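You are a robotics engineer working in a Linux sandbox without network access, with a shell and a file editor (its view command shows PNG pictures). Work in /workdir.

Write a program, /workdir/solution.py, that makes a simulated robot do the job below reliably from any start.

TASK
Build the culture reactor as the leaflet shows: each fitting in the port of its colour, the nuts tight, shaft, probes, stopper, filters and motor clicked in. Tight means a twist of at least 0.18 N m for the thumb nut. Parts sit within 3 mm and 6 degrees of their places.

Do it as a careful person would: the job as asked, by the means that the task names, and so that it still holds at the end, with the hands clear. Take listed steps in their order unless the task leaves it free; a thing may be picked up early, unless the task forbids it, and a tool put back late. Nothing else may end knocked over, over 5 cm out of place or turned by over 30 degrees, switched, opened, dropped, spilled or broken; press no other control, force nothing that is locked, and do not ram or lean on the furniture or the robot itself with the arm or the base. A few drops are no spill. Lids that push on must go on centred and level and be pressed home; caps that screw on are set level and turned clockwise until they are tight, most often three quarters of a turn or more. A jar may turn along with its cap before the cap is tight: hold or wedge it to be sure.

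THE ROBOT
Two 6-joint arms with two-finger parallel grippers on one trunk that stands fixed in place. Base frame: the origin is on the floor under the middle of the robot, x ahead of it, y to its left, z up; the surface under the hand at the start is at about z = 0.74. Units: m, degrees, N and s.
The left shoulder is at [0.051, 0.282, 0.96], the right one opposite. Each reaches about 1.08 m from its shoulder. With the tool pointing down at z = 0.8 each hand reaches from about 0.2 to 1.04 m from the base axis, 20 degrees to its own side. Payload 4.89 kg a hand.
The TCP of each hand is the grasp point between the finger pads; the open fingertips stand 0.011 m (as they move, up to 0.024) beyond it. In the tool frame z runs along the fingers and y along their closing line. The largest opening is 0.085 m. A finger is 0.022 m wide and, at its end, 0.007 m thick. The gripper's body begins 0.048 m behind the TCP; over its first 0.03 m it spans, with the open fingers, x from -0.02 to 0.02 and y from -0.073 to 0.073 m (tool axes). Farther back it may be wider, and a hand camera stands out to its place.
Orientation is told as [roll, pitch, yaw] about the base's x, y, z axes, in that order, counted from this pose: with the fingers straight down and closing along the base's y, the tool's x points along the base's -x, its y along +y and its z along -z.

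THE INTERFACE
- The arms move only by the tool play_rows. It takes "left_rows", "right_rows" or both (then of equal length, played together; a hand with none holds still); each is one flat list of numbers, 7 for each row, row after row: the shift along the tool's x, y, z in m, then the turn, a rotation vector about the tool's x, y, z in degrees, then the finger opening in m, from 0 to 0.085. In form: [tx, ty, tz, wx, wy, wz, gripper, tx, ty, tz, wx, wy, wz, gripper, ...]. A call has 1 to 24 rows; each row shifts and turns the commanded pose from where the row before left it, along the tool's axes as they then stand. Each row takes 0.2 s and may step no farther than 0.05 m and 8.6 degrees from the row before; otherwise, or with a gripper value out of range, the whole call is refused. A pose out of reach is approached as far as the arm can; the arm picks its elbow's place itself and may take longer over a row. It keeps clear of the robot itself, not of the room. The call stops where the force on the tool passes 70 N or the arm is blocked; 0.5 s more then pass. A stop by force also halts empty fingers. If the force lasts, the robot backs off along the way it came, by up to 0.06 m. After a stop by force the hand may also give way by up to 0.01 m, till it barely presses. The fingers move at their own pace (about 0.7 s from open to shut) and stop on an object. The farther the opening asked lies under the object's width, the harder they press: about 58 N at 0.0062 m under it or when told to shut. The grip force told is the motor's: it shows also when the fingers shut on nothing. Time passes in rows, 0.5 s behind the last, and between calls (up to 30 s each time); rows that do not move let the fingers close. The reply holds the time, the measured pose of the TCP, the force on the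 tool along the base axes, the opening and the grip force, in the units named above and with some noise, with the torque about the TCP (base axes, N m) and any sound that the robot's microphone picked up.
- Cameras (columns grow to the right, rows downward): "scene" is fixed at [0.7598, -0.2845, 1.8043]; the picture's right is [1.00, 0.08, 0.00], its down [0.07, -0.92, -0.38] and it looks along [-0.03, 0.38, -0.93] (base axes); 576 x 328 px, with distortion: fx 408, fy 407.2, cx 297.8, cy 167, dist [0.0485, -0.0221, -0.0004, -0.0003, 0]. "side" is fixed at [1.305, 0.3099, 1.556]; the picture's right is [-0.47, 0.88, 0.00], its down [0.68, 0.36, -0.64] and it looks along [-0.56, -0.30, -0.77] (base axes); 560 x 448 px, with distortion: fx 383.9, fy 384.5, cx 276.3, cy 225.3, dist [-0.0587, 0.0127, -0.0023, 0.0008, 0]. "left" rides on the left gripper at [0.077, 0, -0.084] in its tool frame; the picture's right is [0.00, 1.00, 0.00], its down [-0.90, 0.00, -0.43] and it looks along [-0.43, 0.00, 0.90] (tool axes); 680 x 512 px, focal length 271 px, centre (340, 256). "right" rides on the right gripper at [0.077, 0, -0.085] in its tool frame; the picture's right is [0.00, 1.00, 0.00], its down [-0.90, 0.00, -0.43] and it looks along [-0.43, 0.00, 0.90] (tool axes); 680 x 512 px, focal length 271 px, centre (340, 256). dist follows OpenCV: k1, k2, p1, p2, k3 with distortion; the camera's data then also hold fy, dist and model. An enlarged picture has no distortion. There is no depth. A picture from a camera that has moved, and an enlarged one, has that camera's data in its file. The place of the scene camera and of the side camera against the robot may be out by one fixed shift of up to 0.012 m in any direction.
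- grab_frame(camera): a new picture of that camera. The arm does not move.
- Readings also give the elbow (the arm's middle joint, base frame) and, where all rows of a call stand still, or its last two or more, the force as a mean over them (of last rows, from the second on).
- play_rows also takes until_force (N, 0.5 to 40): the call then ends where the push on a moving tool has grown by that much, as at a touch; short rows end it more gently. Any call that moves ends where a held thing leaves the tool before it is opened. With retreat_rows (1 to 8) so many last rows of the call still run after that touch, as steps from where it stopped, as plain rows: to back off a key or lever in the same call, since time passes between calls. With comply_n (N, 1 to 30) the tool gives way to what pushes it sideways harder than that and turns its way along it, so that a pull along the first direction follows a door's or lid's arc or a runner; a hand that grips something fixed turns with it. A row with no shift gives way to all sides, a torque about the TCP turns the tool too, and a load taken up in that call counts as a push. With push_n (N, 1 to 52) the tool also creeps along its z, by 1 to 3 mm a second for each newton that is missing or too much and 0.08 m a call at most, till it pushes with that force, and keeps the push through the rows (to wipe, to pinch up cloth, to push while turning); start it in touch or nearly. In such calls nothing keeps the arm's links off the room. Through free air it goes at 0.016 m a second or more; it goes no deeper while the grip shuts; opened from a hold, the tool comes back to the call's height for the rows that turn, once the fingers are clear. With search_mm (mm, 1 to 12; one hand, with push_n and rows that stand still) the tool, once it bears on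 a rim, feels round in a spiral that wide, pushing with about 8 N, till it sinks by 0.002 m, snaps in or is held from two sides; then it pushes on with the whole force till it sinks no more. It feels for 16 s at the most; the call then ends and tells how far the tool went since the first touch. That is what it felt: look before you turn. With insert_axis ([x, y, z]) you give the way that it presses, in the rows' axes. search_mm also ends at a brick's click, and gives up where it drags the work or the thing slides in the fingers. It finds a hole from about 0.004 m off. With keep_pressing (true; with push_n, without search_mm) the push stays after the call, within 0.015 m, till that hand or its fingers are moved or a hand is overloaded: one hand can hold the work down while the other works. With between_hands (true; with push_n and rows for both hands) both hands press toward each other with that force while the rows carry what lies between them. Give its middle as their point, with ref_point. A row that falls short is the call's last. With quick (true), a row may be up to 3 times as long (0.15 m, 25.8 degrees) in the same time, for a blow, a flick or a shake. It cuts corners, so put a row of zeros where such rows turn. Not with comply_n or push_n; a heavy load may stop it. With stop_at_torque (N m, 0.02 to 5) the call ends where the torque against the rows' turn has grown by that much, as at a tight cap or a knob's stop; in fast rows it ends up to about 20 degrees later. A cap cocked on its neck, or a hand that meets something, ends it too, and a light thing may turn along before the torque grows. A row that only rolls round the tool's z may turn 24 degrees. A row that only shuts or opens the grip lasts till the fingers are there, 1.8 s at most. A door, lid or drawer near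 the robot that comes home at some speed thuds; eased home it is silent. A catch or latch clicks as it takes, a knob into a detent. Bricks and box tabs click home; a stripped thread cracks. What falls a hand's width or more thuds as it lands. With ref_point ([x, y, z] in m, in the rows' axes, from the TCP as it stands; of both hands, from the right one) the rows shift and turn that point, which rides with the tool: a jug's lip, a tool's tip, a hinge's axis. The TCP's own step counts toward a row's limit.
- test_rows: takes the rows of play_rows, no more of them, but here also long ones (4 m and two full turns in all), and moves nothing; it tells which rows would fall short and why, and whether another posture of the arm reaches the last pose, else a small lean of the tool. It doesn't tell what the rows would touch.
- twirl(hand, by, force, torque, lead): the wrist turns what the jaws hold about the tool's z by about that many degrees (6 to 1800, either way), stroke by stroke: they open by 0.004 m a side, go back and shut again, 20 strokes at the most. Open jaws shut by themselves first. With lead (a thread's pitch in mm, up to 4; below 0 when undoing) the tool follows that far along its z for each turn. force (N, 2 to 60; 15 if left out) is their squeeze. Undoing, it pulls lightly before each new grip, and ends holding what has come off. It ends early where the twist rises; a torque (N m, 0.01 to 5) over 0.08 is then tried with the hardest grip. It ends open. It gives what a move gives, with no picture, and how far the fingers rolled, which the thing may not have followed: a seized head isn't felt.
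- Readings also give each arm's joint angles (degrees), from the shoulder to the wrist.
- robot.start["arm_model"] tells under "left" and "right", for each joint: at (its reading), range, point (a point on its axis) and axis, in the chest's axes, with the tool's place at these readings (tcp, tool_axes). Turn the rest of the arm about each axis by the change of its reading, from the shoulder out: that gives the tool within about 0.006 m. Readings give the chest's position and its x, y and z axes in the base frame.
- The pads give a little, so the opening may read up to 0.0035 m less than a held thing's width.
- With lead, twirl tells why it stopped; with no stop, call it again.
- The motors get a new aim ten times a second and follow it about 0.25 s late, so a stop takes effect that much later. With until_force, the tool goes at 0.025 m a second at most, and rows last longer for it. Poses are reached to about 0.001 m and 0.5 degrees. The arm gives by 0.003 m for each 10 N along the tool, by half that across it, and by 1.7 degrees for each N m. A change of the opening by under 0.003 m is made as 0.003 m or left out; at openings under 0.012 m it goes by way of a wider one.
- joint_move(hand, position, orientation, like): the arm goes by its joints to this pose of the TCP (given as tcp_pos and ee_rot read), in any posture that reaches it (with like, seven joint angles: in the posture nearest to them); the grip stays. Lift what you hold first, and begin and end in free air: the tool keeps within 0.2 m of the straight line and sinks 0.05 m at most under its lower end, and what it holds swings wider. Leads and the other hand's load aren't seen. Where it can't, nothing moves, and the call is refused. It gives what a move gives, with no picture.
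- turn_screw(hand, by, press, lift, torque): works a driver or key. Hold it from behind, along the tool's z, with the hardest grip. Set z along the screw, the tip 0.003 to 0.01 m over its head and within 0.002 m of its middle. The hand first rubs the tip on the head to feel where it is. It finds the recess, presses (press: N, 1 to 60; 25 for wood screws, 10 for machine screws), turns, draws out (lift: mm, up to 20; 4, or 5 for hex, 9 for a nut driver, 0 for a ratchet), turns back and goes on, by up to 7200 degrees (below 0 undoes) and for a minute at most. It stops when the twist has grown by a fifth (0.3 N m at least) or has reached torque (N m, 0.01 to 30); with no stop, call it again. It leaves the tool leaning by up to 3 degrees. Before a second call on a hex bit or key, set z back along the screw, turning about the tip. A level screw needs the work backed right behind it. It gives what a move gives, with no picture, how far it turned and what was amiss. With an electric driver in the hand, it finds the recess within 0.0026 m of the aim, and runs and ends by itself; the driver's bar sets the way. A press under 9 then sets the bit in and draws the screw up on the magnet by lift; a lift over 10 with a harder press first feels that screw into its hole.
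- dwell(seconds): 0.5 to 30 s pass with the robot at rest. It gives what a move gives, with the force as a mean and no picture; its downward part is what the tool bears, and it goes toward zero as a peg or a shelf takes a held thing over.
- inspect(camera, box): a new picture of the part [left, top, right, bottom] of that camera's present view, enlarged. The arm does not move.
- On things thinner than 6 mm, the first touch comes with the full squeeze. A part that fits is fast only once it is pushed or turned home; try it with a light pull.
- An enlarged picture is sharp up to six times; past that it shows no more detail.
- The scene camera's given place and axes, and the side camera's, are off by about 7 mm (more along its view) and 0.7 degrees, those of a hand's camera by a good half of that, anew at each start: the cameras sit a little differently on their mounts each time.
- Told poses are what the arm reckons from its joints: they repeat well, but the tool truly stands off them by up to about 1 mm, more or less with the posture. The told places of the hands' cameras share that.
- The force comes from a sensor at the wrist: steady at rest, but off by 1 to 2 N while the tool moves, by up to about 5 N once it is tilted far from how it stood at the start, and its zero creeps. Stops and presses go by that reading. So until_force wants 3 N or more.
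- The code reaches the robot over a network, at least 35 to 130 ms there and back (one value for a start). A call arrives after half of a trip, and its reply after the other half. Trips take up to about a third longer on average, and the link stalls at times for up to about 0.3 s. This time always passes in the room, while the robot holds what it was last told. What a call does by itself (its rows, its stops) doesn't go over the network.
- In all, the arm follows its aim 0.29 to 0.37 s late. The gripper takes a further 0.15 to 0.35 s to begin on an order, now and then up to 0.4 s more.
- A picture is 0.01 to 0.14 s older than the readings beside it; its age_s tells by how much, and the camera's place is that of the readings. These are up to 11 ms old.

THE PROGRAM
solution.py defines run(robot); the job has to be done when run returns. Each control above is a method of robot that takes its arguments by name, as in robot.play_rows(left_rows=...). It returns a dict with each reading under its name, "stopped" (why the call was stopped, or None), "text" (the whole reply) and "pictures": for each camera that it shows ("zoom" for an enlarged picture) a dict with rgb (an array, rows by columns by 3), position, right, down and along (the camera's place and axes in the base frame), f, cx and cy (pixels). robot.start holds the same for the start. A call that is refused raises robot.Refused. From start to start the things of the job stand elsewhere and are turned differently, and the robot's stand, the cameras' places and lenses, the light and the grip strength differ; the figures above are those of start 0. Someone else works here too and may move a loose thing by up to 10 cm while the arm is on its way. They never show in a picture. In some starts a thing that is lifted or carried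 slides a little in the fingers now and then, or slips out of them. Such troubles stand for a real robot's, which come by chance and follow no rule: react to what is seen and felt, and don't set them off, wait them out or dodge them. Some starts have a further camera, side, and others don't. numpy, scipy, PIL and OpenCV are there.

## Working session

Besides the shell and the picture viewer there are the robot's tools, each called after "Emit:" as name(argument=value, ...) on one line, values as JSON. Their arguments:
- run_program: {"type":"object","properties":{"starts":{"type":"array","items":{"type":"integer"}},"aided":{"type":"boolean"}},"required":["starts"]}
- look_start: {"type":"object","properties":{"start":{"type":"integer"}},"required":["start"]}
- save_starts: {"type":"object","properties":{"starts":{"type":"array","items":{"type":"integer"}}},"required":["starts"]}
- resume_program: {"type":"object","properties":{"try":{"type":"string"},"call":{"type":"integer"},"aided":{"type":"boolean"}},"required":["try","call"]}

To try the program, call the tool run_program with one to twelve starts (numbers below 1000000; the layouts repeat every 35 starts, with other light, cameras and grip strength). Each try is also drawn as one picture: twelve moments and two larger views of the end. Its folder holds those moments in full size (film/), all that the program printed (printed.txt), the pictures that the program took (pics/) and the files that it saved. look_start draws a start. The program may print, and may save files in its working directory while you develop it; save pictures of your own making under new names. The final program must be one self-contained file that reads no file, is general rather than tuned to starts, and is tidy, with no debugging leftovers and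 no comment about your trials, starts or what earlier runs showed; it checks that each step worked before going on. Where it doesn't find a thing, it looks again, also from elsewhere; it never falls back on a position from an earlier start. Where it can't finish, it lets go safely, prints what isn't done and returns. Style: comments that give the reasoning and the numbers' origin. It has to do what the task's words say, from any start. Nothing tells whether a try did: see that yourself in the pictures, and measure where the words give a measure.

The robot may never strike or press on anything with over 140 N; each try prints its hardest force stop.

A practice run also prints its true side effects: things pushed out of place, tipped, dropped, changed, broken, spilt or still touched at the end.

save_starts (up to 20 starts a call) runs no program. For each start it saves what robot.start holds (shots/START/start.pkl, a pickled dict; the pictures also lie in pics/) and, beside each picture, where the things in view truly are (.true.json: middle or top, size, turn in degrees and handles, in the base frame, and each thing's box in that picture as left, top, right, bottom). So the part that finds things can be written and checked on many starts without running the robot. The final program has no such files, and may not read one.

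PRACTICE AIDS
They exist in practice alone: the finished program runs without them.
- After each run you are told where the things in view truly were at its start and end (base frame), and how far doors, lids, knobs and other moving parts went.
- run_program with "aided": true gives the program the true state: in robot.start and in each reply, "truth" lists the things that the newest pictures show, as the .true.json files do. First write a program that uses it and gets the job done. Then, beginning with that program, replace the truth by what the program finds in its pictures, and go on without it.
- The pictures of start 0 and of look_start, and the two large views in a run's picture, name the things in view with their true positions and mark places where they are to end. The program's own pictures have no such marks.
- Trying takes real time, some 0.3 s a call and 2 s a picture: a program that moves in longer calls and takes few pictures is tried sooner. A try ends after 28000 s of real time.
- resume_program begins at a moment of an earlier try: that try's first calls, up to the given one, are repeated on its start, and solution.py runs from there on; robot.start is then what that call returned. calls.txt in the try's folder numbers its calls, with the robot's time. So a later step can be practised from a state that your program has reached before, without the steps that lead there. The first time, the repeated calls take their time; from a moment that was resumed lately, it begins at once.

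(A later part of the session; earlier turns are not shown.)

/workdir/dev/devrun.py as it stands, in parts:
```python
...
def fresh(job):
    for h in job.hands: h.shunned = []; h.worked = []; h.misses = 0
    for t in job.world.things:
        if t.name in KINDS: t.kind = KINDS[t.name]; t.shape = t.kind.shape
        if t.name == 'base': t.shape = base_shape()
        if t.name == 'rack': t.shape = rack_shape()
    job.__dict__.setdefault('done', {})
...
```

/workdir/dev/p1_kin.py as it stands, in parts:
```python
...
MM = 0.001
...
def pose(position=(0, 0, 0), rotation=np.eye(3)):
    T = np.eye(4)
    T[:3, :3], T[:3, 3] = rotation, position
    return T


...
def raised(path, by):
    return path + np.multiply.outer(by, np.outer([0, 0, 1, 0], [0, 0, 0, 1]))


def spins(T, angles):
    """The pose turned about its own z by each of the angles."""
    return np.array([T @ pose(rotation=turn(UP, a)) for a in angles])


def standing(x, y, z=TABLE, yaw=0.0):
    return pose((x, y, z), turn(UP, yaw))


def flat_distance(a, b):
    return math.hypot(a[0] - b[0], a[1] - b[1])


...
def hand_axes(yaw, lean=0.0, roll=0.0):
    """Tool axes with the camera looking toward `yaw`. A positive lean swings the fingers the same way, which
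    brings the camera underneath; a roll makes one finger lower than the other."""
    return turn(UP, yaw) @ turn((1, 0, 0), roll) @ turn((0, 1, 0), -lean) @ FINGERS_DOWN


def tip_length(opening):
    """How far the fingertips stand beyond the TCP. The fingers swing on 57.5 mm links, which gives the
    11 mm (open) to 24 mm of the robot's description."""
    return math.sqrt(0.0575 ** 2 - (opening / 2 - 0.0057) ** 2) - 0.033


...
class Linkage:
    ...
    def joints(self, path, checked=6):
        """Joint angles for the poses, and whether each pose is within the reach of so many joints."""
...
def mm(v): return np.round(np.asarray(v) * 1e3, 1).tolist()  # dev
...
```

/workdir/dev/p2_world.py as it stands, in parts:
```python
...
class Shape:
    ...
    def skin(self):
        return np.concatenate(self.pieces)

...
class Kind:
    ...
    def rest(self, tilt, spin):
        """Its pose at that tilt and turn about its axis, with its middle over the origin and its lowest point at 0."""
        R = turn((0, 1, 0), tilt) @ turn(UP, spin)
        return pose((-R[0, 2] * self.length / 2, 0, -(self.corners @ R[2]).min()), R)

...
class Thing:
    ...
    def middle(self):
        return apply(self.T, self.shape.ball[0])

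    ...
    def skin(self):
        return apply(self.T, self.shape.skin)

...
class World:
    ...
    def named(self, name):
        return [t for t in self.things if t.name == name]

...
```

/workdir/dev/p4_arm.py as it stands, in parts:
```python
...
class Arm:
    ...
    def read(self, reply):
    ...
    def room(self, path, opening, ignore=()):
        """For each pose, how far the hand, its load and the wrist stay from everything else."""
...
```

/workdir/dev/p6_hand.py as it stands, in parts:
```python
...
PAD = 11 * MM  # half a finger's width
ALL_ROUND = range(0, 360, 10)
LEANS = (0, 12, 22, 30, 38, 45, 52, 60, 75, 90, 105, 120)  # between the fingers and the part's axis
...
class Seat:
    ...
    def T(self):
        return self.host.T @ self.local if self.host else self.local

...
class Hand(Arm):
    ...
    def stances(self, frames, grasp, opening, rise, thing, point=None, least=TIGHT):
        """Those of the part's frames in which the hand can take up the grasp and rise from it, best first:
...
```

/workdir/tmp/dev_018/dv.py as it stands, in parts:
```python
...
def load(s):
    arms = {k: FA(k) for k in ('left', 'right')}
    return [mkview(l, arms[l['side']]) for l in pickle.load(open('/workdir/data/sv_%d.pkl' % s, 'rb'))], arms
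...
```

```bash
cd /workdir; cmp solution.py tmp/cand_046.py && cat > solution.py <<'E'
import numpy as np
from scipy.spatial.transform import Rotation
def run(robot):
    s = robot.start
    print(s['text'][:1500])
    R = Rotation.from_euler('xyz', s['right_ee_rot'], degrees=True).as_matrix() @ np.diag([-1., 1, -1])
    d = (R.T @ [0, 0, -0.012]).tolist()
    print(robot.test_rows(right_rows=[*d, 0, 0, 0, 0, *d, 0, 0, 0, 0])['text'][:1500])
    r = robot.grab_frame(camera='scene')
    try: robot.grab_frame(camera='side')
    except Exception as e: print(e)
E
echo ok
```

```text
ok
```

Emit:
resume_program(try="047_start234", call=736)

```text
start 234: the program ran to its end; ended at 1342 s after 3 calls; force stops 0; side effects: bio motor is still touched; picture: runs/048_start234/film.png
truly, at the start (base frame, m): reactor base middle [0.719, -0.004, 0.806], turned -178.0 degrees; steel impeller middle [0.766, 0.183, 0.75], turned 88.0 degrees; spacer sleeve middle [0.613, 0.204, 0.75], turned 168.0 degrees; plastic impeller middle [0.755, 0.247, 0.75], turned -133.0 degrees; drive coupling middle [0.448, 0.046, 0.749], turned -44.0 degrees; head plate middle [0.978, -0.014, 0.752], turned 72.0 degrees; air pipe middle [0.529, -0.111, 0.804], turned 169.0 degrees; vent condenser middle [0.583, -0.073, 0.787], turned 169.0 degrees; stirrer shaft middle [0.484, -0.102, 0.804], turned 169.0 degrees; thumb nut middle [0.569, 0.243, 0.749], turned 101.0 degrees; thumb nut middle [0.666, 0.242, 0.749], turned -141.0 degrees; thumb nut middle [0.864, 0.158, 0.749], turned 28.0 degrees; acidity probe middle [0.538, -0.064, 0.799], turned 169.0 degrees; oxygen probe middle [0.574, -0.12, 0.799], turned 169.0 degrees; temperature probe middle [0.493,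 -0.055, 0.794], turned 169.0 degrees; blanking stopper middle [0.411, -0.059, 0.749], turned 131.0 degrees
truly, at the end (base frame, m): reactor base middle [0.719, -0.003, 0.806], turned -178.0 degrees; steel impeller middle [0.719, -0.004, 0.795], turned 80.0 degrees; spacer sleeve middle [0.719, -0.003, 0.814], turned 163.0 degrees; plastic impeller middle [0.716, -0.005, 0.834], turned -148.0 degrees; drive coupling middle [0.718, -0.003, 0.883], turned -67.0 degrees; head plate middle [0.719, -0.016, 0.862], turned -178.0 degrees; air pipe middle [0.755, -0.001, 0.848], turned -148.0 degrees; vent condenser middle [0.736, 0.029, 0.866], turned -137.0 degrees; stirrer shaft middle [0.719, -0.003, 0.828], turned 172.0 degrees; thumb nut middle [0.722, -0.077, 0.865], turned 28.0 degrees; thumb nut middle [0.778, 0.041, 0.865], turned 156.0 degrees; thumb nut middle [0.657, 0.037, 0.865], turned -25.0 degrees; acidity probe middle [0.683, -0.004, 0.848], turned 93.0 degrees; oxygen probe middle [0.702, -0.035, 0.848], turned 71.0 degrees; temperature probe middle [0.738, -0.033, 0.853], turned 165.0 degrees; blanking stopper middle [0.7, 0.027, 0.866], turned 164.0 degrees
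t: 1341.4
left_tcp_pos: [0.3195, 0.5498, 1.1508]
left_ee_rot: [-0.1, 0.1, 0.0]
left_wrist_force: [-0.4, -0.7, -1.0]
left_wrist_torque: [0.09, -0.05, 0.0]
left_opening: 0.0395
left_gripper_force: 0.1
left_joint angles: [-54.0, -32.3, 0.0, 111.4, 79.0, 90.0, -54.1]
left_elbow: [-0.0678, 0.2319, 1.3191]
right_tcp_pos: [0.357, 0.2245, 0.8392]
right_ee_rot: [-1.0, 59.0, 108.2]
right_wrist_force: [1.5, -0.2, -1.7]
right_wrist_torque: [0.14, 0.08, -0.17]
right_opening: 0.0388
right_gripper_force: 62.3
right_joint angles: [66.0, 73.2, 0.0, 22.9, 45.7, 126.1, -25.4]
right_elbow: [0.2191, -0.046, 1.0829]
right hand out of reach, approached as far as the arm can: row 14 (row 14: the arm would meet the other arm; short by 0.005 m and 1.0 degrees)
right joints allow a turn about the tool's z of: [200.0, -150.0]
chest position: [-0.0001, 0.0, 0.9599]
chest axes: [[1.0, 0.0, -0.0001], [0.0, 1.0, -0.0001], [0.0001, 0.0001, 1.0]]
right hand would fall short: row 1, 2 (row 1: the arm would meet the other arm; short by 0.012 m and 0.0 degrees; no clear posture reaches the last pose from here; it does with the tool turned by [28.0, 10.0, 0.0] degrees about the base axes)
```

```bash
cd /workdir; cp tmp/cand_046.py solution.py
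```

```text
(no output)
```

```bash
cd /workdir; cmp solution.py tmp/cand_046.py && echo restored; grep -n -i "# dev\|log(\|open(\|pickle\|truth\|trial\b.*#\|start [0-9]\|earlier\|debug\|TODO\|print(" solution.py | cut -c1-170; sed -n 1,45p solution.py; python3 -m pyflakes solution.py 2>&1 | head; ls log/rp_047_start227 | grep pkl | grep -v "^v" ; ls log/rp_045_start201 | grep pkl | grep -v "^v"
```

```text
restored
735:        logs = np.log(cv2.GaussianBlur(self.rgb, (0, 0), 1).astype(np.float32) + 8)
2428:                print(f'{name}, attempt {attempt + 1}: {trouble}')
2447:        print('The reactor is built.')
2449:        print(f'Stopped: {trouble}. Not fitted:', ', '.join(step[0] for step in STEPS[len(job.fitted):]))
"""Builds the culture reactor in the order of its leaflet.

The program keeps a model of everything on the bench. It finds the things by fitting their outlines to pictures of
the hand cameras, and plans each grasp and move against the model. One arm builds; the other only hands over what
lies out of reach. Each part is measured before it is gripped, again in the fingers and once more in its seat, and
whatever has been moved or has slipped is looked for anew.
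"""
import contextlib
import functools
import itertools
import math

import cv2
import numpy as np
from scipy.ndimage import minimum_filter1d
from scipy.spatial import ConvexHull, KDTree
from scipy.spatial.transform import Rotation

MM = 0.001
UP = np.array([0.0, 0.0, 1.0])
TABLE = 0.74  # height of the bench, from the task's description


# ---------------------------------------------------------------- poses
# A pose is a 4 x 4 matrix; a stack of them is a path.

def pose(position=(0, 0, 0), rotation=np.eye(3)):
    T = np.eye(4)
    T[:3, :3], T[:3, 3] = rotation, position
    return T


def turn(axis, degrees):
    return Rotation.from_rotvec(np.radians(degrees) * unit(axis)).as_matrix()


def unit(v):
    v = np.asarray(v, float)
    return v / np.maximum(np.linalg.norm(v, axis=-1, keepdims=True), 1e-12)


def heading(degrees):
    return np.array([math.cos(math.radians(degrees)), math.sin(math.radians(degrees)), 0.0])


python3.13: No module named pyflakes
1.pkl
2.pkl
sv1.pkl
sv2.pkl
sv3.pkl
1.pkl
10.pkl
11.pkl
12.pkl
2.pkl
3.pkl
4.pkl
5.pkl
6.pkl
7.pkl
8.pkl
9.pkl
sv1.pkl
sv2.pkl
sv3.pkl
sv4.pkl
```

```bash
cd /workdir/dev; cat > t65.py <<'E'
import pickle, devrun
from p7_job import *
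job, k, n = pickle.load(open('/workdir/log/rp_047_start227/2.pkl', 'rb')); devrun.fresh(job)
w = job.world
nut = w.named('thumb nut')[0]
print([ (t.name, mm(t.middle[:2])) for t in w.things])
nut.T = standing(1.085, 0.076) @ nut.kind.rest(180, 0); nut.carrier = None
print(mm(nut.middle), nut.tilt, mm(w.room(nut.shape, raised(nut.T[None], 3 * MM), [nut])))
top = nut.skin[:, 2].max(); point = np.r_[nut.middle[:2], top]
for hand in job.hands:
    print(hand.side, flat_distance(point, hand.linkage.foot))
    for lean, side in itertools.product(LEANS[:8], (1, -1)):
        axes = hand_axes(90 - 90 * side, lean * side); a = math.radians(lean)
        grasp = pose(PAD * np.array([math.cos(a) * bool(lean), 0, math.sin(a)]) - tip_length(0) * axes[:, 2], axes)
        frames = spins(pose(point), ALL_ROUND); ok = hand.linkage.joints(frames @ grasp)[1]
        print(lean, side, ok.sum(), mm(hand.room((frames @ grasp)[ok], 0, [nut])) if ok.any() else '', len(list(hand.stances(frames, grasp, 0, 0.02, nut))))
E
./py t65.py
```

```text
[('robot', [30.0, 0.0]), ('rack', [752.4, -98.4]), ('base', [814.1, 143.9]), ('leaflet', [1213.4, 48.7]), ('holder', [677.1, -17.5]), ('stirrer shaft', [814.1, 143.9]), ('steel impeller', [835.8, 350.7]), ('spacer sleeve', [1019.8, 158.2]), ('plastic impeller', [627.4, 208.4]), ('head plate', [1105.1, 255.2]), ('thumb nut', [1012.7, 378.2]), ('thumb nut', [976.1, 336.4]), ('thumb nut', [675.1, 95.9]), ('drive coupling', [647.3, -220.9]), ('blanking stopper', [636.2, 138.0]), ('temperature probe', [705.7, -120.8]), ('oxygen probe', [798.9, -76.3]), ('acidity probe', [733.6, -84.3]), ('vent condenser', [761.5, -47.8]), ('air pipe', [770.9, -112.8]), ('filter', [608.7, -19.0]), ('filter', [749.5, -262.7]), ('motor', [536.8, -73.4])]
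[1084.8, 76.0, 749.0] 180.0 [-10.4]
left 1.081005936797838
0 1 0  0
0 -1 0  0
12 1 0  0
12 -1 0  0
22 1 0  0
22 -1 0  0
30 1 0  0
30 -1 0  0
38 1 0  0
38 -1 0  0
45 1 0  0
45 -1 0  0
52 1 0  0
52 -1 0  0
60 1 2 [-54.1, -47.7] 0
60 -1 0  0
right 1.1385314380341771
0 1 0  0
0 -1 0  0
12 1 0  0
12 -1 0  0
22 1 0  0
22 -1 0  0
30 1 0  0
30 -1 0  0
38 1 0  0
38 -1 0  0
45 1 0  0
45 -1 0  0
52 1 0  0
52 -1 0  0
60 1 0  0
60 -1 0  0
```

```bash
cd /workdir; cmp solution.py runs/047_start235/solution.py && cmp solution.py runs/046_start212/solution.py && echo "solution.py is the tested file"; python3 -c "import ast;ast.parse(open('solution.py').read());print('parses')"; F=$(ls runs/046_start*/printed.txt runs/047_start*/printed.txt); echo tries $(echo $F | wc -w); echo built $(grep -l "is built" $F | wc -l); echo slips $(cat $F | grep -c "slipped") in $(grep -l slipped $F | wc -l); echo "not-where" $(cat $F | grep -c "not where") in $(grep -l "not where" $F | wc -l); cat $F | grep -v "slipped\|not where\|is built" | sed 's/attempt [0-9]*//' | sort | uniq -c
```

```text
solution.py is the tested file
parses
tries 24
built 23
slips 14 in 9
not-where 12 in 11
      1 Stopped: the thumb nut could not be fitted. Not fitted: thumb nut, drive coupling, blanking stopper, temperature probe, oxygen probe, acidity probe, vent condenser, air pipe, filter, filter, motor
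      3 drive coupling, : the drive coupling lies otherwise than thought
      1 motor, : something holds the arm up
      1 motor, : the motor cannot be put in as it is held
      1 plastic impeller, : the fingers did not close on the plastic impeller as they should
      7 thumb nut, : there is no way to bring the thumb nut to its place
```

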